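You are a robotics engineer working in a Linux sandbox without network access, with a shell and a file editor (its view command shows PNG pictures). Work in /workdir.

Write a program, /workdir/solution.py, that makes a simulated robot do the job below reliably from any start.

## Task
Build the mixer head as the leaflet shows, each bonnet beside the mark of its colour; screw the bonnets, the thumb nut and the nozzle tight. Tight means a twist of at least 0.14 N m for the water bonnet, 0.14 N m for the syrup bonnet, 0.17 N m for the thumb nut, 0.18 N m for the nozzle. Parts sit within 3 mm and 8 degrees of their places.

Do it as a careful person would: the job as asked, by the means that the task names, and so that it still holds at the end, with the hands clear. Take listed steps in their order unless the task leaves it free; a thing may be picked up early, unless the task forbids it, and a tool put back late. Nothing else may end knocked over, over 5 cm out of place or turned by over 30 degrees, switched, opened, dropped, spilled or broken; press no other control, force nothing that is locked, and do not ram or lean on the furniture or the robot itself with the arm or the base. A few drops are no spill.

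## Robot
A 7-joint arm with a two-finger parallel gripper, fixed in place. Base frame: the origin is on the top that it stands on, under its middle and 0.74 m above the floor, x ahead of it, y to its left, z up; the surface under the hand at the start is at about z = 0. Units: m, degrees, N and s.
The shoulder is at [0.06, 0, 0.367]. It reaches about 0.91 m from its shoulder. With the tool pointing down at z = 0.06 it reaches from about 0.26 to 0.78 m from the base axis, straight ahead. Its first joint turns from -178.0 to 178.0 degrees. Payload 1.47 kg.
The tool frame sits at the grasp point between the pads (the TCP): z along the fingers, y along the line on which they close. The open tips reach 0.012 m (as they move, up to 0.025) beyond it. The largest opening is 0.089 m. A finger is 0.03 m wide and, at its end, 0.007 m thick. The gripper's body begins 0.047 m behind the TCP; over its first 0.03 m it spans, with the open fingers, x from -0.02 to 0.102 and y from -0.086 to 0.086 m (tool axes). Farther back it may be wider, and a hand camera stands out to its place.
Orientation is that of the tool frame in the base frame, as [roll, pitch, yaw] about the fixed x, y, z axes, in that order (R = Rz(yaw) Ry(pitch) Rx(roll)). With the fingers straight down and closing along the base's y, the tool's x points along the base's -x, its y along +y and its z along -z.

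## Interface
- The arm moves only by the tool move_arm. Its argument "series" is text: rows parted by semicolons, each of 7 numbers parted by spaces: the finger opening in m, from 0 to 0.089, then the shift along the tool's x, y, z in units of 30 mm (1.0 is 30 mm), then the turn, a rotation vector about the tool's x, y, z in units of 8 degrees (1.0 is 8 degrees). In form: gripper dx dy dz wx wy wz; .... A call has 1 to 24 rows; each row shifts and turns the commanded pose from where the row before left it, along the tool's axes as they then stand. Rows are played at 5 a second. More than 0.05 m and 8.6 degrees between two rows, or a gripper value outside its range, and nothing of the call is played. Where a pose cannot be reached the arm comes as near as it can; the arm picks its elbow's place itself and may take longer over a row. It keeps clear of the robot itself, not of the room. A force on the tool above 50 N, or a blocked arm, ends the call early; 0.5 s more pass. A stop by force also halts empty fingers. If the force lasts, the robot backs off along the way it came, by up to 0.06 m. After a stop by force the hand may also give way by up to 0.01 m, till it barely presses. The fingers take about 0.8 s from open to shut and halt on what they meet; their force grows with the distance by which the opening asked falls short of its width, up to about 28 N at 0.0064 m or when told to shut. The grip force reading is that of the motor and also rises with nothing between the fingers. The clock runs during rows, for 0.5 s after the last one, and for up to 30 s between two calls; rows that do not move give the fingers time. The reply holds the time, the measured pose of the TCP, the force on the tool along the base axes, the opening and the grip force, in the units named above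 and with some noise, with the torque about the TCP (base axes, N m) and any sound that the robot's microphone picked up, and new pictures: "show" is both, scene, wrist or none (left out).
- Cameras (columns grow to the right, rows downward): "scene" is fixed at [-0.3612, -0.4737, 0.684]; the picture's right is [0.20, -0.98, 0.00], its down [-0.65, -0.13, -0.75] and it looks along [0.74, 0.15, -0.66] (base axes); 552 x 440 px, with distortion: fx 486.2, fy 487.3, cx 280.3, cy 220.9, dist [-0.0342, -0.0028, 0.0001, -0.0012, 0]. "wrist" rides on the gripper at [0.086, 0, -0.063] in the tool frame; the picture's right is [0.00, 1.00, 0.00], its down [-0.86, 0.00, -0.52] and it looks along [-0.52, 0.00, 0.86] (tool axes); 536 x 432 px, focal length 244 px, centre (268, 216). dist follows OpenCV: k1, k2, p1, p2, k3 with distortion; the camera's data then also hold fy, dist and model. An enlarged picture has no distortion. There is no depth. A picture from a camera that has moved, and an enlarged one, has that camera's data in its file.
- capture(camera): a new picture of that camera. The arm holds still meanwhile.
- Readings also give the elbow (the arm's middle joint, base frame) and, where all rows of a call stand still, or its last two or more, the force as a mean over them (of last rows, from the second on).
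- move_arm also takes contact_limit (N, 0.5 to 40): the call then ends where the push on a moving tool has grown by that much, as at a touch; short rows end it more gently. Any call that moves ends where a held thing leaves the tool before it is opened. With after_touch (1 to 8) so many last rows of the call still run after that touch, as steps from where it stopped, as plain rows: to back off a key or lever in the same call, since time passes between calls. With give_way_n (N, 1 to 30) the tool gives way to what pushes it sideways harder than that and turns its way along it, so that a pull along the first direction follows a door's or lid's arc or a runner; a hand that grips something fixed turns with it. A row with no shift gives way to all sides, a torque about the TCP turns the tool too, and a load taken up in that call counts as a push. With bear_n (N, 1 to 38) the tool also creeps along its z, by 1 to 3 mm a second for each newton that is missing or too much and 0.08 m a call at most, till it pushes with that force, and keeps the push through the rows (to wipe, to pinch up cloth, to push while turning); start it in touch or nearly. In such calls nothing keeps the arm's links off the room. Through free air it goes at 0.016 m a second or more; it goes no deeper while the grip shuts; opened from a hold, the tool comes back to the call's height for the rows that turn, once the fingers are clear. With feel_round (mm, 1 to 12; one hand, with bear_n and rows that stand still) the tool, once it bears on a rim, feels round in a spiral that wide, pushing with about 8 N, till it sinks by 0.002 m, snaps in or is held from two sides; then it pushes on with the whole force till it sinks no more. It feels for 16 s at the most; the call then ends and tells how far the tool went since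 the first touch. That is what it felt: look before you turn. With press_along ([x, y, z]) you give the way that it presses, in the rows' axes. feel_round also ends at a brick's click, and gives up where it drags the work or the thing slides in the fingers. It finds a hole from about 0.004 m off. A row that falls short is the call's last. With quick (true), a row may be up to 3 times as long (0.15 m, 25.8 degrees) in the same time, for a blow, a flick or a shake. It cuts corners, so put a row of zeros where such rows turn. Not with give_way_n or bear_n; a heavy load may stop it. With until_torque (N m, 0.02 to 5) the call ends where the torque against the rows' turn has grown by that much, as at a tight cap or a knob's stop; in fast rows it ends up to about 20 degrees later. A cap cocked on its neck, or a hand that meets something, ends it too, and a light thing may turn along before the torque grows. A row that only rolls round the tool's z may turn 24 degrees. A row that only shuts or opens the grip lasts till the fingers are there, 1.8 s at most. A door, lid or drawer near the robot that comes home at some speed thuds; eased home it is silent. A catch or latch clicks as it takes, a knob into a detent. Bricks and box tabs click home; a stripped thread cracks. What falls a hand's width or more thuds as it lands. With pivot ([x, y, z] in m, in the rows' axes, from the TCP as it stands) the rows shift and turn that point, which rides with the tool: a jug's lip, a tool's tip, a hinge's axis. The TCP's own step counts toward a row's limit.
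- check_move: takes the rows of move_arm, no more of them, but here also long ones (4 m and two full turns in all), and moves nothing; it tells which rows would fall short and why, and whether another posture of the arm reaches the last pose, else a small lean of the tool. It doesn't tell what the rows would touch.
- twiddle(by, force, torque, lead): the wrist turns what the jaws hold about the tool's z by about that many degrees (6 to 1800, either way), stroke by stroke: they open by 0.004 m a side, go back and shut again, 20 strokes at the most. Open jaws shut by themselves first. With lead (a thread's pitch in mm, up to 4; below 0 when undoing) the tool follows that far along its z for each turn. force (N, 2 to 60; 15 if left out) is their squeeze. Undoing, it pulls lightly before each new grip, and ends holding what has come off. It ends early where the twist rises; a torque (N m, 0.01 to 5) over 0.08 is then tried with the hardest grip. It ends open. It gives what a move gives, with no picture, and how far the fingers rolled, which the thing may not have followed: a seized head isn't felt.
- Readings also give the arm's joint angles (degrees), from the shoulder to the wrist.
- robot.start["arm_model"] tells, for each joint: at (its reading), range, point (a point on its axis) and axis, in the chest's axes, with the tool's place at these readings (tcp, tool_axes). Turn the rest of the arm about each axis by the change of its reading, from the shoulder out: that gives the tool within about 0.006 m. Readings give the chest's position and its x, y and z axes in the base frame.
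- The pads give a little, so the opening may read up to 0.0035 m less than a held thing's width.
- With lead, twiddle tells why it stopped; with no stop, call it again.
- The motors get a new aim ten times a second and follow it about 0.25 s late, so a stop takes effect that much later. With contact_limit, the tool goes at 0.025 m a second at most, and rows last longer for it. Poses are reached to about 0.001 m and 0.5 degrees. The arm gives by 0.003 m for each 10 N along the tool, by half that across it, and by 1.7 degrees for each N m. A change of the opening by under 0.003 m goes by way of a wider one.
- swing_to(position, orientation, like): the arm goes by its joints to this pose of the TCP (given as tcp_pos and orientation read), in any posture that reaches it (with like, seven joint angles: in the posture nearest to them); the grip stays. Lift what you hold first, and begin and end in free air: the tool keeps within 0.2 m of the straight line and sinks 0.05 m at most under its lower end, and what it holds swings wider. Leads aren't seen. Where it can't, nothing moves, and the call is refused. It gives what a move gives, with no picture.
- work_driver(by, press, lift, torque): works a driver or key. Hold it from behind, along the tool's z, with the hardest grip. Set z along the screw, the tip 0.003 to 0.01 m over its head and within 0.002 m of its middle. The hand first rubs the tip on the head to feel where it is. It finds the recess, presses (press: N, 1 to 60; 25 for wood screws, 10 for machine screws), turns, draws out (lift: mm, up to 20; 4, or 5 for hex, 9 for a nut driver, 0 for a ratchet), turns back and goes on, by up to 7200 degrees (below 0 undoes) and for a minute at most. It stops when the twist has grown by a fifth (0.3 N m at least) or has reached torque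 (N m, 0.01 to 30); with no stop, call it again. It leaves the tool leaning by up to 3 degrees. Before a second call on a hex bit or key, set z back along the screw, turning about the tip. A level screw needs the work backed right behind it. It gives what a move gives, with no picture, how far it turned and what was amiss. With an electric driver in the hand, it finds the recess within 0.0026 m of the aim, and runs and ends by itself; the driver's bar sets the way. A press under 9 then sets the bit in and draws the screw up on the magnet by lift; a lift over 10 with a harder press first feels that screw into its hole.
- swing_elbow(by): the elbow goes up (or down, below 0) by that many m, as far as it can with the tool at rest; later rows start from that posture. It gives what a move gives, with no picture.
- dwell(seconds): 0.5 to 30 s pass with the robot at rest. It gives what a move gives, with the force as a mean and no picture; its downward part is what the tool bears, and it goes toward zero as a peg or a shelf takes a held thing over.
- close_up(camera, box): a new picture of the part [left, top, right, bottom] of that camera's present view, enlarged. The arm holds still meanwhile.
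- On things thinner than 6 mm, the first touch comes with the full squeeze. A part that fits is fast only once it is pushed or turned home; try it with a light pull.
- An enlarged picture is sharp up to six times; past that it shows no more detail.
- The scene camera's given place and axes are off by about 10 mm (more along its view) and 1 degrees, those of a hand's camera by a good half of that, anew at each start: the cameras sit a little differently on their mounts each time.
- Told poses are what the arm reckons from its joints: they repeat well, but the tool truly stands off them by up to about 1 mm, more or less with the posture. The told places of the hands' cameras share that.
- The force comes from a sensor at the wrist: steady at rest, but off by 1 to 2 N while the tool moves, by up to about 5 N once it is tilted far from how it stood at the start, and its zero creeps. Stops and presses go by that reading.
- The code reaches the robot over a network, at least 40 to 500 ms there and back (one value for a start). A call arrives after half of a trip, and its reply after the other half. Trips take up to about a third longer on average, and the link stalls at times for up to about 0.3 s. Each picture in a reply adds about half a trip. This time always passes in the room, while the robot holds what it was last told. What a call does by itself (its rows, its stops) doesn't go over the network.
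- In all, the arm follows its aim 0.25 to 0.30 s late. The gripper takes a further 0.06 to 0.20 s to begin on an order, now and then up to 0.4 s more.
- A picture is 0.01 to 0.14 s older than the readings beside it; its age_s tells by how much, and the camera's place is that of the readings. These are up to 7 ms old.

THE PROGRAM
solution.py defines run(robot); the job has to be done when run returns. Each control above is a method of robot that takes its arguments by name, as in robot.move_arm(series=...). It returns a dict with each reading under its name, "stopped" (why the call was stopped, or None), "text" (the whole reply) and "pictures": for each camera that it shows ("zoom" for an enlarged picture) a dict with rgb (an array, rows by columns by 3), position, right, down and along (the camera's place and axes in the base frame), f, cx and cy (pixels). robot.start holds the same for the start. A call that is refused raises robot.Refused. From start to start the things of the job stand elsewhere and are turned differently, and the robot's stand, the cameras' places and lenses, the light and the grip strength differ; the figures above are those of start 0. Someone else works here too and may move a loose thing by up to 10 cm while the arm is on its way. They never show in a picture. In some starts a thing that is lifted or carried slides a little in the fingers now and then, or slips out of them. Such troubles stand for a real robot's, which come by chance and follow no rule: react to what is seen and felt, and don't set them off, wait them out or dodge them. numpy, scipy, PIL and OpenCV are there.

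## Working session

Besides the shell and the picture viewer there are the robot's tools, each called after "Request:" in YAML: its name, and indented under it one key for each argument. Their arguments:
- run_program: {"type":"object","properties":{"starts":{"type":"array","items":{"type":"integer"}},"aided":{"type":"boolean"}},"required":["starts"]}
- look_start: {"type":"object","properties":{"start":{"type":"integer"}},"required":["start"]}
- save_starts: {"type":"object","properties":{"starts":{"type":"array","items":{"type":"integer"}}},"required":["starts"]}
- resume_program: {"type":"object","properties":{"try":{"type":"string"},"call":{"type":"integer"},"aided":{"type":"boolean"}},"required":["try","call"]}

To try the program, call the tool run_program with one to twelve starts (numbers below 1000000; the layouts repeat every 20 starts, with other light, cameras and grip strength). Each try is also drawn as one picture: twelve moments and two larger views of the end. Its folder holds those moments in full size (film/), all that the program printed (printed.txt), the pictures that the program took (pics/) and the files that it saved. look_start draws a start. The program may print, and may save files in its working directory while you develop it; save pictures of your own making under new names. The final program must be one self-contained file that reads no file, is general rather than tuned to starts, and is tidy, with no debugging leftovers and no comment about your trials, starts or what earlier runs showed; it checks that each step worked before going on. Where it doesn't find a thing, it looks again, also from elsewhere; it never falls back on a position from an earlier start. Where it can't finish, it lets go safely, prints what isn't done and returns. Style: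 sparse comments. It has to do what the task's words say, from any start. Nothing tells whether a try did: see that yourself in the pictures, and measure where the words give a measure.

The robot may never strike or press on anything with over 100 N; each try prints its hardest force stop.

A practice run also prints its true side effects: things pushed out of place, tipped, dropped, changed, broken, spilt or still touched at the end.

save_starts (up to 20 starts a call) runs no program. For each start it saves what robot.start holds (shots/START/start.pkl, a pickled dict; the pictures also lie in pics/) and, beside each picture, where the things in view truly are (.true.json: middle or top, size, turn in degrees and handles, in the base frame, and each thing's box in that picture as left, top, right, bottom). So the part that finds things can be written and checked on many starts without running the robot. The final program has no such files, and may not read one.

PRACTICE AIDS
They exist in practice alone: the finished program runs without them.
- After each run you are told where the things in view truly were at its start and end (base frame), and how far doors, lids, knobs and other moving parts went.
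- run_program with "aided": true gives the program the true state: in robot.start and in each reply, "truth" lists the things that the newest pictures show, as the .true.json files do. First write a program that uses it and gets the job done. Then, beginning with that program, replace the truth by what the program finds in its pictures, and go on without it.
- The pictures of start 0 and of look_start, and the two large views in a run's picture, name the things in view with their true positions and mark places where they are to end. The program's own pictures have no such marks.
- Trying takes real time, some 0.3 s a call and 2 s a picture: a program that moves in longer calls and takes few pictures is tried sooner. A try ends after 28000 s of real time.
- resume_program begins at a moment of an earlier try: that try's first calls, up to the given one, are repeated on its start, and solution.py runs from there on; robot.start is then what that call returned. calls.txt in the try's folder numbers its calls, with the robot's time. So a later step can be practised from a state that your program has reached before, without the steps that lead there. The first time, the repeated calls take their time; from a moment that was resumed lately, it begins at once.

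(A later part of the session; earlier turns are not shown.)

```bash
cd /workdir && cat src/a_base.py src/b_arm.py src/c_view.py
```

```text
"""Builds the mixer head: finds the parts, stands them up where needed, fits them and screws them tight."""
import cv2
import numpy as np
from scipy.spatial.transform import Rotation

MM = 0.001
UP = np.array([0.0, 0.0, 1.0])


class Trouble(Exception):
    """A step did not work; it may be tried again."""


def unit(v):
    return v / (np.linalg.norm(v, axis=-1, keepdims=True) + 1e-12)


def cross(a, b):
    i, j = [1, 2, 0], [2, 0, 1]
    return a[..., i] * b[..., j] - a[..., j] * b[..., i]


def frame(R=np.eye(3), p=(0, 0, 0)):
    R, p = np.asarray(R, float), np.asarray(p, float)
    T = np.zeros(np.broadcast_shapes(R.shape[:-2], p.shape[:-1]) + (4, 4))
    T[..., :3, :3], T[..., :3, 3], T[..., 3, 3] = R, p, 1
    return T


def turn(vector):
    return Rotation.from_rotvec(vector).as_matrix()


def about(axis, degrees):
    return turn(np.radians(np.asarray(degrees, float))[..., None] * np.eye(3)["xyz".index(axis)])


def flat(x, y, yaw=0.0, z=0.0):
    return frame(about("z", yaw), (x, y, z))


def moved(T, shift):
    return frame(p=shift) @ T


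def apply(T, points):
    return points @ np.swapaxes(T[..., :3, :3], -1, -2) + (T[..., None, :3, 3] if T.ndim > 2 else T[:3, 3])


def inverse(T):
    return np.linalg.inv(T)


def gap(a, b):
    return np.linalg.norm(a[:3, 3] - b[:3, 3])


def heading(v):
    return np.degrees(np.arctan2(v[..., 1], v[..., 0]))


def angle(a, b):
    return np.degrees(np.arccos(np.clip((unit(a) * unit(b)).sum(-1), -1, 1)))


def swing_onto(a, b):
    """The smallest rotation that takes direction a to direction b."""
    normal = cross(a, b)
    if np.linalg.norm(normal) < 1e-9:
        normal = cross(a, np.eye(3)[np.argmin(np.abs(a))])
    return turn(unit(normal) * np.radians(angle(a, b)))


def grid(*axes):
    return np.stack(np.meshgrid(*axes, indexing="ij"), -1).reshape(-1, len(axes)).astype(float)


def span(low, high, step):
    return np.linspace(low, high, int(round((high - low) / step)) + 1)


# ---------------------------------------------------------------- kinematics

SHOULDER = np.array([0.06, 0.0, 0.367])
LINKS = np.array([[0, 0, 0], [0, 0, 0.293], [0.0525, 0, 0], [-0.0775, 0, 0.3425], [0, 0, 0],
                  [-0.076, 0, 0.097], [0, 0, 0.1498]])
JOINT_LOW = np.array([-150, -100, -170, 24, -120, -85, -163])
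JOINT_HIGH = np.array([150, 110, 170, 174, 120, 165, 163])
DOWN = about("y", 180)


def forward(joints):
    """Tool poses and the places of the joints for rows of joint angles."""
    q = np.radians(np.atleast_2d(joints))
    R, p, places = np.tile(np.eye(3), (len(q), 1, 1)), np.tile(SHOULDER, (len(q), 1)), []
    for i, link in enumerate(LINKS):
        c, s = np.cos(q[:, i, None]), np.sin(q[:, i, None])
        a, b = (2, 0) if i % 2 else (0, 1)
        R[:, :, a], R[:, :, b] = c * R[:, :, a] + s * R[:, :, b], c * R[:, :, b] - s * R[:, :, a]
        places.append(p)
        p = p + R @ link
    return frame(R * [-1, -1, 1], p), np.stack(places, 1)


def posture(poses):
    """Elbow-up joint angles for tool poses, and whether they reach them."""
    def between(a, b, normal):
        return np.arctan2((cross(a, b) * normal).sum(1), (a * b).sum(1))

    T = poses.reshape(-1, 4, 4)
    z = T[:, :3, 2]
    heel = T[:, :3, 3] - SHOULDER - (LINKS[5, 2] + LINKS[6, 2]) * z
    upper, fore = np.hypot(LINKS[2, 0], LINKS[1, 2]), np.hypot(LINKS[3, 0], LINKS[3, 2])
    kink, crook = np.arctan2(LINKS[2, 0], LINKS[1, 2]), np.arctan2(-LINKS[3, 0], LINKS[3, 2])
    y6 = unit(cross(UP, T[:, :3, 3] - SHOULDER))
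    for _ in range(16):
        wrist = heel - LINKS[5, 0] * unit(cross(y6, z))
        q1, out = np.arctan2(wrist[:, 1], wrist[:, 0]), np.hypot(wrist[:, 0], wrist[:, 1])
        bend = np.arccos(np.clip(((wrist ** 2).sum(1) - upper ** 2 - fore ** 2) / (2 * upper * fore), -1, 1))
        q2 = np.arctan2(out, wrist[:, 2]) - np.arctan2(fore * np.sin(bend), upper + fore * np.cos(bend)) - kink
        q4 = bend + kink + crook
        y4 = np.stack([-np.sin(q1), np.cos(q1), 0 * q1], 1)
        z5 = np.sin(q2 + q4)[:, None] * cross(y4, UP) + np.cos(q2 + q4)[:, None] * UP
        hinge = cross(z5, z)
        hinge *= np.where((hinge * y4).sum(1) < 0, -1, 1)[:, None]
        y6 = unit(y6 + unit(hinge + 1e-4 * y4))
    q = np.degrees(np.stack([q1, q2, 0 * q1, q4, between(y4, y6, z5), between(z5, z, y6),
                             between(y6, -T[:, :3, 1], z)], 1))
    miss = np.linalg.norm(forward(q)[0][:, :3, 3] - T[:, :3, 3], axis=1)
    return q, (miss < 3 * MM) & ((q > JOINT_LOW) & (q < JOINT_HIGH)).all(1)


# ---------------------------------------------------------------- shapes of the hand and of obstacles

FULL_OPEN = 0.089


def tip_depth(opening):
    """How far the finger tips stand beyond the TCP; they travel on an arc."""
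    return -0.03004 + np.sqrt(0.055 ** 2 - (opening / 2 - 0.009) ** 2)


def hand_balls(opening):
    """The hand as rows of x, y, z and radius in the tool frame."""
    half, tip = opening / 2 / MM, tip_depth(opening) / MM
    rim = [(x, 0) for x in span(-11, 11, 4.4)] + [(s * 13.9, -1.2) for s in (-1, 1)]
    rim += [(s * 15, -z) for s in (-1, 1) for z in (4, 9, 15, 22, 30, 39)]
    finger = [(x, half + y, tip + z, 0) for x, z in rim for y in (0, 7)]
    finger += [(x, half + 8.5, tip - z, 4.5) for x in (-3.5, 3.5) for z in (12, 19, 26, 33)]
    finger += [(x, half + 11, tip - 46, 9) for x in (-6, 6)]
    finger += [(0, half + 25, tip - 56, 10), (0, 46 + 0.72 * half, -44 - 0.45 * half, 11)]
    finger = np.array(finger)
    palm = [(0, y, -67, 22) for y in (-32, -11, 11, 32)] + [(0, y, -100, 33) for y in (-20, 20)]
    palm += [(0, 0, -140, 46), (-42, 0, -90, 21), (-42, 0, -110, 21), (92, 0, -74, 23), (70, 0, -92, 11), (52, 0, -106, 11)]
    return np.vstack([finger, finger * [1, -1, 1, 1], palm]) * MM


def arm_balls(joints):
    """Middles of balls, 5.5 cm in radius, along the arm from the elbow on."""
    T, at = forward(joints)
    knee = at[:, 6] - LINKS[5, 2] * T[:, :3, 2]
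    chain = [(at[:, 3], at[:, 4], 7), (at[:, 4], knee, 2), (knee, at[:, 6], 3)]
    return np.stack([a + (b - a) * i / n for a, b, n in chain for i in range(n)] + [at[:, 6]], 1)


class Solid:
    """A box, or a cylinder along its z when given two half sizes."""

    def __init__(self, pose, half):
        self.pose, self.half = pose, np.asarray(half, float)
        self.top = pose[2, 3] + np.abs(pose[2, :3]) @ self.half[[0, -2, -1]]

    def distance(self, points):
        x, y, z = np.abs(self.pose[:3, :3].T @ (points.reshape(-1, 3) - self.pose[:3, 3]).T)
        x, y = (np.sqrt(x * x + y * y) - self.half[0], -1.0) if len(self.half) == 2 else (x - self.half[0], y - self.half[1])
        z = z - self.half[-1]
        outside = np.sqrt(np.maximum(x, 0) ** 2 + np.maximum(y, 0) ** 2 + np.maximum(z, 0) ** 2)
        return (outside + np.minimum(np.maximum(np.maximum(x, y), z), 0)).reshape(points.shape[:-1])


def block(T, x, y, z):
    """A box between limits in mm in the frame T."""
    limits = np.array([x, y, z]) * MM
    return Solid(T @ frame(p=limits.mean(1)), np.diff(limits)[:, 0] / 2)


def drum(T, x, y, radius, low, high):
    return Solid(T @ frame(p=np.array([x, y, (low + high) / 2]) * MM), np.array([radius, (high - low) / 2]) * MM)


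def finger_solids(tool, opening):
    half, tip = opening / 2 / MM, tip_depth(opening) / MM
    pieces = ((15, 0.5, 7, 40, 0), (9, 6, 14, 46, 7), (15, 1, 45, 75, 36))
    return [block(tool, (-x, x), sorted((s * (half + a), s * (half + b))), (tip - c, tip - d))
            for s in (-1, 1) for x, a, b, c, d in pieces]


def clearance(points, radii, solids, limit=0.03):
    """For each row of balls, its least distance from the solids, counted up to the limit."""
    least, radii = np.full(len(points), limit), np.broadcast_to(radii, points.shape[1])
    low, high, balls = points.min(0), points.max(0), np.swapaxes(points, 0, 1)
    middles, spread = (low + high) / 2, np.linalg.norm(high - low, axis=1) / 2 + radii
    for solid in solids:
        near = low[:, 2] - radii < solid.top + limit
        if near.any():
            near &= solid.distance(middles) < spread + limit
        if near.any():
            least = np.minimum(least, (solid.distance(balls[near]) - radii[near, None]).min(0))
    return least


STAND = [block(np.eye(4), (-135, 150), (-160, 210), (66, 103)), drum(np.eye(4), 0, 0, 105, 0, 70),
         drum(np.eye(4), 60, 0, 70, 100, 430), drum(np.eye(4), -90, 140, 45, 100, 1200)]


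# ---------------------------------------------------------------- the arm

class Arm:
    def __init__(self, robot):
        self.robot, self.state, self.grip = robot, robot.start, FULL_OPEN
        self.aim = self.pose

    @property
    def pose(self):
        R = Rotation.from_euler("xyz", self.state["orientation"], degrees=True).as_matrix()
        return frame(R, self.state["tcp_pos"])

    @property
    def joints(self):
        return np.array(self.state["joint angles"], float)

    @property
    def opening(self):
        return self.state["opening"]

    def call(self, name, **arguments):
        try:
            self.state = getattr(self.robot, name)(**arguments)
        except self.robot.Refused as refusal:
            raise Trouble(f"{name} was refused: {refusal}")
        self.aim = self.pose
        return self.state["stopped"]

    def arrived(self, goal):
        """Rows go on from the commanded pose, which the arm misses a little; tells why it stopped, if it did."""
        if not self.state["stopped"] and np.abs(goal - self.pose)[:3, :3].max() < 0.02 and gap(goal, self.pose) < 2.5 * MM:
            self.aim = goal
        return self.state["stopped"]

    def rows(self, start, goal, step=0.04):
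        shift = goal[:3, 3] - start[:3, 3]
        spin = Rotation.from_matrix(start[:3, :3].T @ goal[:3, :3]).as_rotvec()
        n = int(max(1, np.ceil(np.linalg.norm(shift) / step), np.ceil(np.degrees(np.linalg.norm(spin)) / 8)))
        return [[self.grip, *((start[:3, :3] @ turn(spin * i / n)).T @ shift / n / 0.03), *(np.degrees(spin) / n / 8)]
                for i in range(n)]

    def still(self, count=1):
        return [[self.grip, 0, 0, 0, 0, 0, 0]] * count

    def play(self, rows, **options):
        for i in range(0, len(rows), 24):
            series = ";".join(" ".join(f"{value:.5f}" for value in row) for row in rows[i:i + 24])
            if self.call("move_arm", series=series, **options):
                break
        return self.state["stopped"]

    def line(self, *goals, step=0.04, **options):
        """Straight moves through the goals; tells why they were stopped, if they were."""
        starts = (self.aim,) + goals
        self.play([row for a, b in zip(starts, goals) for row in self.rows(a, b, step)], **options)
        return self.arrived(goals[-1])

    def swing(self, goal, joints):
        angles = Rotation.from_matrix(goal[:3, :3]).as_euler("xyz", degrees=True)
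        self.call("swing_to", position=goal[:3, 3].tolist(), orientation=angles.tolist(), like=joints.tolist())
        return self.arrived(goal)

        self.grip = float(np.clip(opening, 0, FULL_OPEN))
        self.line(self.aim)


# ---------------------------------------------------------------- pictures and edge fitting

def camera_pose(picture):
    axes = np.array([picture["right"], picture["down"], picture["along"]]).T
    return frame(Rotation.from_matrix(axes).as_matrix(), picture["position"])


def nudge(change):
    return frame(turn(change[3:]), change[:3])


class Lens:
    """A pinhole camera at a pose."""

    def __init__(self, pose, f, middle, size):
        self.pose, self.f, self.middle, self.size = pose, f, np.array(middle, float), np.array(size)

    @property
    def eye(self):
        return self.pose[:3, 3]

    def project(self, points):
        p = (points - self.eye) @ self.pose[:3, :3]
        return self.middle + self.f * p[..., :2] / np.maximum(p[..., 2:], 1e-3)

    def inside(self, pixels, border=3):
        return ((pixels >= border) & (pixels < self.size - border)).all(-1)

    def onto(self, pixels, height):
        """Where the pixels' rays meet a level plane."""
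        rays = (pixels - self.middle) / self.f @ self.pose[:3, :2].T + self.pose[:3, 2]
        return self.eye + rays * (height - self.eye[2]) / np.minimum(rays[..., 2:], -1e-3)

    def pixel(self, point):
        """The size of a pixel at a point."""
        return ((point - self.eye) @ self.pose[:3, 2]) / self.f


def sample(image, pixels):
    uv = np.asarray(pixels, np.float32).reshape(-1, 2)
    padded = np.zeros((-(-len(uv) // 1024) * 1024, 2), np.float32)
    padded[:len(uv)] = uv
    values = cv2.remap(image, padded.reshape(-1, 1024, 2), None, cv2.INTER_LINEAR, borderMode=cv2.BORDER_REPLICATE)
    return values.reshape(len(padded), -1)[:len(uv)].reshape(np.shape(pixels)[:-1] + image.shape[2:])


class View(Lens):
    def __init__(self, picture, mount=np.eye(4), hand=()):
        self.rgb, self.told, self.hand = picture["rgb"], camera_pose(picture), hand
        super().__init__(self.told @ mount, picture["f"], (picture["cx"], picture["cy"]), self.rgb.shape[1::-1])
        self.image = cv2.GaussianBlur(self.rgb.astype(np.float32), (0, 0), 0.8)

    def normals(self, points, tangents):
        pixels = self.project(points)
        along = unit(self.project(points + 1e-5 * tangents) - pixels)
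        return pixels, along[:, ::-1] * [1, -1]

    def contrast(self, pixels, normals, reach):
        """The colour step at each half pixel across the expected edges."""
        offsets = span(-reach - 1, reach + 1, 0.5)
        across = pixels[:, None] + offsets[:, None] * normals[:, None]
        colours = np.mean([sample(self.image, across + side * normals[:, None, ::-1] * [1, -1])
                           for side in (-1.5, 0, 1.5)], 0)
        return offsets[1:-1], np.linalg.norm(colours[:, 2:] - colours[:, :-2], axis=2)

    def edges(self, points, tangents, reach):
        """The nearest clear edge for each outline point: its pixel, its normal and a weight."""
        pixels, normals = self.normals(points, tangents)
        offsets, step = self.contrast(pixels, normals, reach)
        peak = (step[:, 1:-1] >= step[:, 2:]) & (step[:, 1:-1] > step[:, :-2])
        merit = peak * np.sqrt(step[:, 1:-1]) * np.exp(-0.5 * (offsets[1:-1] / (0.6 * reach)) ** 2)
        i, j = np.arange(len(step)), merit.argmax(1) + 1
        before, top, after = step[i, j - 1], step[i, j], step[i, j + 1]
        offset = offsets[j] + 0.25 * np.clip((before - after) / (before - 2 * top + after - 1e-9), -1, 1)
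        weight = np.clip((top - 2) / 8, 0, 1) * self.inside(pixels) * peak.any(1)
        return pixels + offset[:, None] * normals, normals, weight


def ring(x, y, z, radius, count=32):
    """Points and tangents round a level circle."""
    a = (np.arange(count) + 0.5) * 2 * np.pi / count
    return np.stack([x + radius * np.cos(a), y + radius * np.sin(a), z + 0 * a, -np.sin(a), np.cos(a), 0 * a], 1)


def stroke(a, b, step):
    a, b = np.array(a, float), np.array(b, float)
    count = int(np.linalg.norm(b - a) / step) + 1
    points = a + (np.arange(count)[:, None] + 0.7) / (count + 0.4) * (b - a)
    return np.hstack([points, np.tile(unit(b - a), (count, 1))])


def rectangle(x, y, z, half_x, half_y, step, corner=0):
    sides = [((x - half_x + corner, y + s * half_y, z), (x + half_x - corner, y + s * half_y, z)) for s in (-1, 1)]
    sides += [((x + s * half_x, y - half_y + corner, z), (x + s * half_x, y + half_y - corner, z)) for s in (-1, 1)]
    return np.vstack([stroke(a, b, step) for a, b in sides])


def in_metres(*curves):
    return np.vstack(curves) * [MM, MM, MM, 1, 1, 1]


def placed(T, curve):
    return apply(T, curve[:, :3]), curve[:, 3:] @ T[:3, :3].T


def hidden(points, eye, solids):
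    """Which points lie behind one of the solids."""
    covered = np.zeros(len(points), bool)
    rays, far = unit(eye - points), np.linalg.norm(eye - points, axis=1)
    for solid in solids:
        radius = np.linalg.norm(solid.half)
        mid = ((solid.pose[:3, 3] - points) * rays).sum(1)
        near = np.linalg.norm(points + mid[:, None] * rays - solid.pose[:3, 3], axis=1) < radius
        near = np.flatnonzero(near & (mid > -radius) & ~covered)
        if len(near):
            depth = np.clip(mid[near, None] + radius * np.linspace(-1, 1, 25), 2 * MM, far[near, None])
            covered[near] = solid.distance(points[near, None] + depth[..., None] * rays[near, None]).min(1) < -0.4 * MM
    return covered


def solve(residuals, x, scale, rounds=3):
    """Robust Gauss-Newton; residuals(x) gives the measured terms and the prior terms."""
    measured, prior = residuals(x)
    base = np.r_[measured, prior]
    J = np.array([(np.concatenate(residuals(x + d)) - base) / 1e-6 for d in np.eye(len(x)) * 1e-6]).T
    step = np.zeros(len(x))
    for _ in range(rounds):
        weight = np.r_[1 / (1 + ((base + J @ step)[:len(measured)] / scale) ** 2), np.ones(len(prior))]
        step = -np.linalg.solve(J.T @ (J * weight[:, None]), J.T @ (base * weight))
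    return x + step
```

```bash
cd /workdir && cat src/d_body.py src/e_shapes.py src/f_parts.py
```

```text
# ---------------------------------------------------------------- the valve body (mm; x toward SYRUP, y toward the posts)

DECK, SOCKET_TOP, BOSS_TOP, POST_TOP, STUD_TOP = 40.0, 50.0, 52.0, 80.0, 90.0
LABEL = (66.0, 15.75, 19.95, 11.9)
SOCKET, BOSS, POST = (66.0, -20.0), (0.0, -24.0), (24.0, 40.0)
BODY_EDGES = in_metres(*[rectangle(s * LABEL[0], LABEL[1], DECK + 0.45, *LABEL[2:], 2.7) for s in (-1, 1)],
                       *[ring(s * SOCKET[0], SOCKET[1], SOCKET_TOP - 0.1, 9.5) for s in (-1, 1)],
                       ring(*BOSS, BOSS_TOP - 0.2, 7.9), ring(*BOSS, BOSS_TOP - 0.2, 20.75))
LABEL_MIDDLES = np.array([[-LABEL[0], LABEL[1], DECK], [LABEL[0], LABEL[1], DECK]]) * MM


def body_solids(T):
    return [block(T, (-92, 92), (-60, 60), (0, DECK)), block(T, (-103, 103), (-70, 70), (0, 6)),
            block(T, (-127, 127), (-13, 13), (0, 9)), drum(T, *BOSS, 21, DECK, BOSS_TOP),
            drum(T, 0, POST[1], 3, DECK, STUD_TOP),
            *[drum(T, s * SOCKET[0], SOCKET[1], 12.5, DECK, SOCKET_TOP) for s in (-1, 1)],
            *[drum(T, s * POST[0], POST[1], 5, DECK, POST_TOP) for s in (-1, 1)]]


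def blobs(mask, least):
    count, _, stats, middles = cv2.connectedComponentsWithStats(mask.astype(np.uint8))
    keep = np.flatnonzero(stats[:, 4] >= least)
    return middles[keep[keep > 0]], stats[keep[keep > 0]]


def find_labels(view):
    """The pixels of the blue and the red label with a plain deck round them, and the body's pose; or None."""
    r, g, b = np.moveaxis(view.image + 4, -1, 0)
    size = max(3, int(view.f / 120) | 1)
    found = [], []
    for strength in (1.0, 1.25, 1.6):
        masks = (b > 1.08 * strength * r) & (b > g), (r > 1.4 * strength * g) & (b > 0.7 * g)
        for spots, mask in zip(found, masks):
            middles, stats = blobs(cv2.morphologyEx(mask.astype(np.uint8), cv2.MORPH_CLOSE, np.ones((size, size))), 20)
            corners = [view.onto(middles + step, DECK * MM) for step in ((0, 0), (1, 0), (0, 1))]
            area = stats[:, 4] * np.abs(cross(corners[1] - corners[0], corners[2] - corners[0])[:, 2])
            misfit = np.abs(np.log(area / (4 * LABEL[2] * LABEL[3] * MM * MM) + 1e-9))
            spots += [spot for spot in zip(middles, corners[0], misfit) if spot[2] < 0.7]
    plain = np.vstack([grid(span(-80, 80, 13), [-52], [DECK]), grid([-35, 35], span(-38, 12, 8), [DECK]),
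                       grid([-78, -57, 57, 78], [40, 50], [DECK])]) * MM
    best, choice = 0.5, None
    for blue_pixel, blue, blue_misfit in found[0]:
        for red_pixel, red, red_misfit in found[1]:
            if abs(np.linalg.norm(red - blue) / MM - 2 * LABEL[0]) < 12:
                T = flat(*(red + blue)[:2] / 2, heading(red - blue)) @ flat(0, -LABEL[1] * MM)
                colours = sample(view.image, view.project(apply(T, plain))) + 4
                usual = np.median(colours, 0)
                merit = np.mean(np.abs(np.log(colours / usual)).max(1) < 0.15) * (usual[0] > usual[2] > 50)
                merit -= 0.2 * (blue_misfit + red_misfit)
                if merit > best:
                    best, choice = merit, (np.array([blue_pixel, red_pixel]), T)
    return choice


def fit_mount(views, labels, body):
    """The hand camera's true seat and the body's pose, from views of the body from several sides."""
    def settle(x):
        for view in views:
            view.pose = view.told @ nudge(x[:6])
        return body @ flat(x[6], x[7], np.degrees(x[8]))

    def prior(x):
        return np.r_[x[:3] / 0.005, x[3:6] / 0.01]

    def by_labels(x):
        T = settle(x)
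        return np.concatenate([(v.project(apply(T, LABEL_MIDDLES)) - u).ravel() for v, u in zip(views, labels)]), prior(x)

    def by_edges(x):
        points = apply(settle(x), BODY_EDGES[:, :3])
        return np.concatenate([((v.project(points) - u) * n).sum(1) * w for v, (u, n, w) in zip(views, seen)]), prior(x)

    x = np.zeros(9)
    for scale in (50, 5, 2):
        x = solve(by_labels, x, scale)
    for reach in (6, 4, 3, 2):
        T = settle(x)
        seen = [view.edges(*placed(T, BODY_EDGES), reach) for view in views]
        x = solve(by_edges, x, 0.2 * reach)
    misses = np.abs(by_edges(x)[0])
    return nudge(x[:6]), settle(x), np.median(misses[misses > 0])


# ---------------------------------------------------------------- the parts' shapes

BOARD, RAIL = 12.0, 20.0


class Shape:
    """What is common to the parts; a part's frame has its origin at the foot and z up as it is to be fitted."""

    def seen(self, points, eye):
        rays = unit(eye - points)
        steps = np.r_[0.3 * MM, 0.8 * MM, np.arange(1.5 * MM, np.hypot(self.height, 2 * self.radius), 2 * MM)]
        return ~self.contains(points[:, None] + steps[:, None] * rays[:, None]).any(1)

    def outline(self, pose, eye, step):
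        """Points and tangents, in the part's frame, of the edges that show from the eye; step is their spacing."""
        eye = apply(inverse(pose), eye)
        curves = self.curves(eye, step)
        return curves[self.seen(curves[:, :3], eye)]

    @property
    def middle(self):
        return UP * self.height / 2


class Round(Shape):
    """A turned part, from its outer and inner profile as heights and radii in mm."""

    def __init__(self, outer, inner=()):
        self.outer, self.inner = np.array(outer) * MM, np.array(inner).reshape(-1, 2) * MM
        self.height, self.radius = self.outer[-1, 0], self.outer[:, 1].max()
        self.spins = span(0, 345, 15)
        self.hull = np.vstack([ring(0, 0, z, r, 12)[:, :3] for z, r in self.outer[np.diff(self.outer[:, 1], prepend=0) >= 0]])
        self.rings, self.drums = [], []
        for (z0, r0), (z1, r1) in zip(outer, outer[1:]):
            if z1 - z0 > 2:
                merged = self.drums and abs(self.drums[-1][0] - r0) < 1.5
                radius, low, _ = self.drums.pop() if merged else (0, max(0, z0 - 1.2), 0)
                self.drums.append((max(radius, r0, r1), low, min(outer[-1][0], z1 + (2 if z1 + 2 >= outer[-1][0] else 0.6))))
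        for profile in (self.outer, self.inner):
            if len(profile):
                slopes = heading(np.vstack([[0, 1], np.abs(np.diff(profile, axis=0)), [0, 1]]))
                self.rings += [corner for corner, bend in zip(profile, np.diff(slopes)) if abs(bend) > 20]

    def solids(self, pose):
        return [drum(pose, 0, 0, *sizes) for sizes in self.drums]

    def contains(self, p):
        z, r = p[..., 2], np.hypot(p[..., 0], p[..., 1])
        bore = np.interp(z, *self.inner.T, left=-1, right=-1) if len(self.inner) else -1
        return (z > 2e-5) & (z < self.height - 2e-5) & (r < np.interp(z, *self.outer.T) - 5e-5) & (r > bore + 5e-5)

    def curves(self, eye, step):
        curves = [ring(0, 0, z, r, int(2 * np.pi * r / step) + 4) for z, r in self.rings]
        for (z0, r0), (z1, r1) in zip(self.outer, self.outer[1:]):
            if z1 - z0 > 2 * MM:
                lean = (r0 + (r1 - r0) * (eye[2] - z0) / (z1 - z0)) / max(np.hypot(*eye[:2]), 1e-6)
                for side in (-1, 1) if abs(lean) < 1 else ():
                    way = about("z", heading(eye) + side * np.degrees(np.arccos(lean)))[:, 0]
                    curves.append(stroke(way * r0 + UP * z0, way * r1 + UP * z1, step))
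        return np.vstack(curves)


class Plate(Shape):
    """A flat bar with holes along its x."""

    def __init__(self, half_x, half_y, thickness, holes):
        self.half, self.holes = np.array([half_x, half_y]) * MM, np.array(holes) * MM
        self.height, self.radius = thickness * MM, np.linalg.norm(self.half)
        self.spins = np.array([0.0, 180.0])
        self.hull = grid(np.linspace(-half_x, half_x, 7), (-half_y, half_y), (0, thickness)) * MM

    def solids(self, pose):
        return [Solid(pose @ frame(p=self.middle), (*self.half, self.height / 2))]

    def contains(self, p):
        inside = (np.abs(p[..., :2]) < self.half - 5e-5).all(-1) & (p[..., 2] > 2e-5) & (p[..., 2] < self.height - 2e-5)
        for x, r in self.holes:
            inside &= np.hypot(p[..., 0] - x, p[..., 1]) > r + 5e-5
        return inside

    def curves(self, eye, step):
        curves = []
        for z in (0, self.height):
            curves += [ring(x, 0, z, r, int(2 * np.pi * r / step) + 4) for x, r in self.holes]
            curves.append(rectangle(0, 0, z, *self.half, step, 4 * MM))
        return np.vstack(curves)


class Valve(Shape):
    """The body's deck with its labels, sockets, boss and posts."""

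    height, radius = 2 * DECK * MM, 15 * MM

    def __init__(self):
        socket = Round([(0, 12.5), (9.4, 12.5), (10, 11.9)], [(0, 9.4), (9.4, 9.4), (10, 10)])
        boss = Round([(0, 21), (11.4, 21), (12, 20.4)], [(0, 7.7), (11.4, 7.7), (12, 8.3)])
        post = Round([(0, 4.9), (38.5, 4.9), (40, 3.4)])
        self.pieces = [(boss, BOSS), (Round([(0, 2.95), (49, 2.95), (50, 2)]), (0, POST[1]))]
        self.pieces += [(piece, (s * x, y)) for s in (-1, 1) for piece, (x, y) in ((socket, SOCKET), (post, POST))]

    def outline(self, pose, eye, step):
        curves = [in_metres(rectangle(s * LABEL[0], LABEL[1], DECK + 0.45, *LABEL[2:], step / MM)) for s in (-1, 1)]
        for piece, place in self.pieces:
            shift = np.array([*place, DECK]) * MM
            curve = piece.outline(pose @ frame(p=shift), eye, step)
            curves.append(curve[curve[:, 2] > MM] + np.r_[shift, 0, 0, 0])
        return np.vstack(curves)


class Board(Shape):
    """A parts board with its holes and rails, in mm."""

    height, radius = BOARD * MM, 30 * MM

    def __init__(self, half_x, half_y, holes, rails=()):
        self.half, self.holes, self.rails = (half_x, half_y), holes, rails

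    def solids(self, pose):
        pieces = [(0, 0, *self.half, BOARD)] + [(*rail, RAIL) for rail in self.rails]
        return [block(pose, (x - a, x + a), (y - b, y + b), (0, top)) for x, y, a, b, top in pieces]

    def outline(self, pose, eye, step):
        return in_metres(rectangle(0, 0, BOARD - 0.3, *self.half, step / MM, 8),
                         *[ring(x, y, BOARD, r, int(6 * r * MM / step) + 4) for x, y, r in self.holes],
                         *[rectangle(x, y, RAIL - 0.3, a, b, step / MM) for x, y, a, b in self.rails])


def showing(shape, pose, view, solids, step):
    """The part's outline as far as nothing hides it in the view."""
    curve = shape.outline(pose, view.eye, step)
    points = apply(pose, curve[:, :3])
    return curve[view.inside(view.project(points)) & ~hidden(points, view.eye, [*solids, *view.hand])]


def fit_pose(shape, pose, views, solids, axes, slack, reaches=(1.6, 1.0, 0.6, 0.35)):
    """Moves a part's pose onto the edges in the views; slack is its freedom along and about the axes (mm, degrees)."""
    pivot = frame(axes, apply(pose, shape.middle))
    slack = np.r_[np.array(slack[:3]) * MM, np.radians(slack[3:])]

    def posed(x):
        return pivot @ nudge(x) @ inverse(pivot) @ pose

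    def residuals(x):
        T = posed(x)
        return np.concatenate([((view.project(apply(T, points)) - pixels) * normals).sum(1) * weights
                               for view, points, pixels, normals, weights in seen]), x / slack

    x = np.zeros(6)
    for reach in reaches:
        T, seen = posed(x), []
        for view in views:
            pixel = view.pixel(pivot[:3, 3])
            curve = showing(shape, T, view, solids, max(3 * pixel, shape.radius / 10))
            if len(curve) and pixel > 0:
                width = max(1.5, round(2 * reach * MM / pixel) / 2)
                pixels, normals, weights = view.edges(*placed(T, curve), width)
                seen.append((view, curve[:, :3], pixels, normals, weights / width))
        if seen:
            x = solve(residuals, x, 0.25)
    return posed(x)


# ---------------------------------------------------------------- the parts and their seats

class Kind:
    """A sort of part: its shape, the heights between which it is gripped and its width there, in mm."""

    def __init__(self, name, shape, band, width, two_way=False):
        self.name, self.shape, self.width, self.two_way = name, shape, width * MM, two_way
        if isinstance(shape, Plate):
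            self.band, self.enough = grid(span(-34, 34, 2), [0], np.linspace(*band, 9)) * MM, 0.35
        else:
            self.band, self.enough = grid([0], [0], np.linspace(*band, 21)) * MM, min(1.0, 20 / (band[1] - band[0]))


def tube(height, radius, bore):
    return Round([(0, radius - 0.6), (0.6, radius), (height - 0.6, radius), (height, radius - 0.6)],
                 [(0, bore + 0.6), (0.6, bore), (height - 0.6, bore), (height, bore + 0.6)])


VALVE = Valve()
BLACK_BOARD = Board(100, 100, [(x, y, r) for x, r in ((-60, 9.8), (0, 6.3), (60, 8.3)) for y in (0, -50)])
GREY_BOARD = Board(110, 100, [(0, 55, 8.3)], [(-68, -55, 6, 33)] + [(x, -62, 4, 16) for x in (15, 45, 75)])
CAP = Round([(0, 15.9), (0.6, 16.5), (55.5, 16.5), (57, 15)], [(0, 13.65), (0.6, 13.05), (52, 13.05)])
SLEEVE = Kind("sleeve", tube(34, 9, 6.1), (0, 34), 18, two_way=True)
PISTON = Kind("piston", Round([(0, 4.35), (1.2, 5.55), (26, 5.55), (26, 7.5), (26.5, 8), (34.9, 8), (35.4, 7.5),
                               (35.4, 3.6), (42.2, 3.6), (43.4, 2.4)]), (26, 35.4), 16)
SPRING = Kind("spring", tube(20, 7, 5.5), (0, 20), 14, two_way=True)
WATER = Kind("water bonnet", CAP, (0, 56), 33)
SYRUP = Kind("syrup bonnet", CAP, (0, 56), 33)
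COIL = Kind("coil", Round([(0, 15.35), (0.6, 15.95), (3.4, 15.95), (3.4, 15.45), (26.6, 15.45), (26.6, 15.95), (29.4, 15.95),
                           (30, 15.35)], [(0, 6.1), (0.6, 5.5), (29.4, 5.5), (30, 6.1)]), (0, 30), 32, two_way=True)
YOKE = Kind("yoke", Plate(39.9, 11.85, 4, [(-24, 5.85), (0, 3.85), (24, 5.85)]), (0, 4), 24, two_way=True)
NUT = Kind("thumb nut", Round([(0, 7.1), (0.6, 7.7), (5, 7.7), (5, 11.9), (5.6, 12.5), (15.4, 12.5), (16, 11.9)],
                              [(0, 3.9), (0.6, 3.3), (15.4, 3.3), (16, 3.9)]), (5, 16), 25)
SEAL = Kind("seal", Round([(0, 26.4), (0.6, 27), (4.4, 27), (5, 26.4)], [(0, 22), (5, 22)]), (0, 5), 54, two_way=True)
DIFFUSER = Kind("diffuser", Round([(0, 6.3), (1, 7.3), (11, 7.3), (11, 16), (12, 17), (19.8, 17), (20.8, 16), (20.8, 7),
                                   (40, 7), (42, 5.1)]), (22, 40), 14)
NOZZLE = Kind("nozzle", Round([(0, 26.1), (16, 26.1), (17.8, 24.85), (39.5, 24.85), (68.1, 21), (70, 19.2)],
                              [(0, 22), (40, 22), (67.9, 17), (70, 19.2)]), (18, 40), 49.7)


class Seat:
    """Where a part goes: the height of its foot when home and when it first meets something, in mm."""

    def __init__(self, kind, place, home, entry, torque=None, drop=0.0):
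        self.kind, self.place, self.home, self.entry, self.torque, self.drop = kind, place, home, entry, torque, drop
        self.thing = None

    def pose(self, body, height):
        return body @ frame(p=np.array([*self.place, height]) * MM)


def seats():
    """The steps of the leaflet, in their order."""
    sockets = [(s * SOCKET[0], SOCKET[1]) for s in (-1, 1)]
    stud = (0, POST[1])
    return [*[Seat(SLEEVE, place, 28, SOCKET_TOP) for place in sockets],
            *[Seat(PISTON, place, 36, 62, drop=2) for place in sockets],
            *[Seat(SPRING, place, 71.3, 79.4) for place in sockets],
            *[Seat(kind, place, DECK, 91.4, 0.14) for kind, place in zip((WATER, SYRUP), sockets)],
            *[Seat(COIL, (s * POST[0], POST[1]), DECK, POST_TOP) for s in (-1, 1)],
            Seat(YOKE, stud, 70, STUD_TOP, drop=2), Seat(NUT, stud, 74, STUD_TOP, 0.17),
            Seat(SEAL, BOSS, DECK, BOSS_TOP, drop=1.5), Seat(DIFFUSER, BOSS, 41, BOSS_TOP), Seat(NOZZLE, BOSS, 45, 83, 0.18)]


class Thing:
    def __init__(self, kind, pose):
        self.kind, self.pose, self.in_hand, self.seat = kind, pose, None, None

    @property
    def middle(self):
        return apply(self.pose, self.kind.shape.middle)

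    def solids(self):
        return self.kind.shape.solids(self.pose)

    def balls(self, pose):
        points = apply(pose, self.kind.shape.hull)
        return np.c_[points, np.zeros(len(points))]


def turned_over(shape, pose):
    return pose @ frame(about("x", 180), UP * shape.height)


def levelled(shape, pose):
    """The same pose of a round part, spun so that its y is level."""
    if isinstance(shape, Plate):
        return pose
    axis = pose[:3, 2]
    return frame(about("z", heading(axis)) @ about("y", angle(axis, UP)), pose[:3, 3])
```

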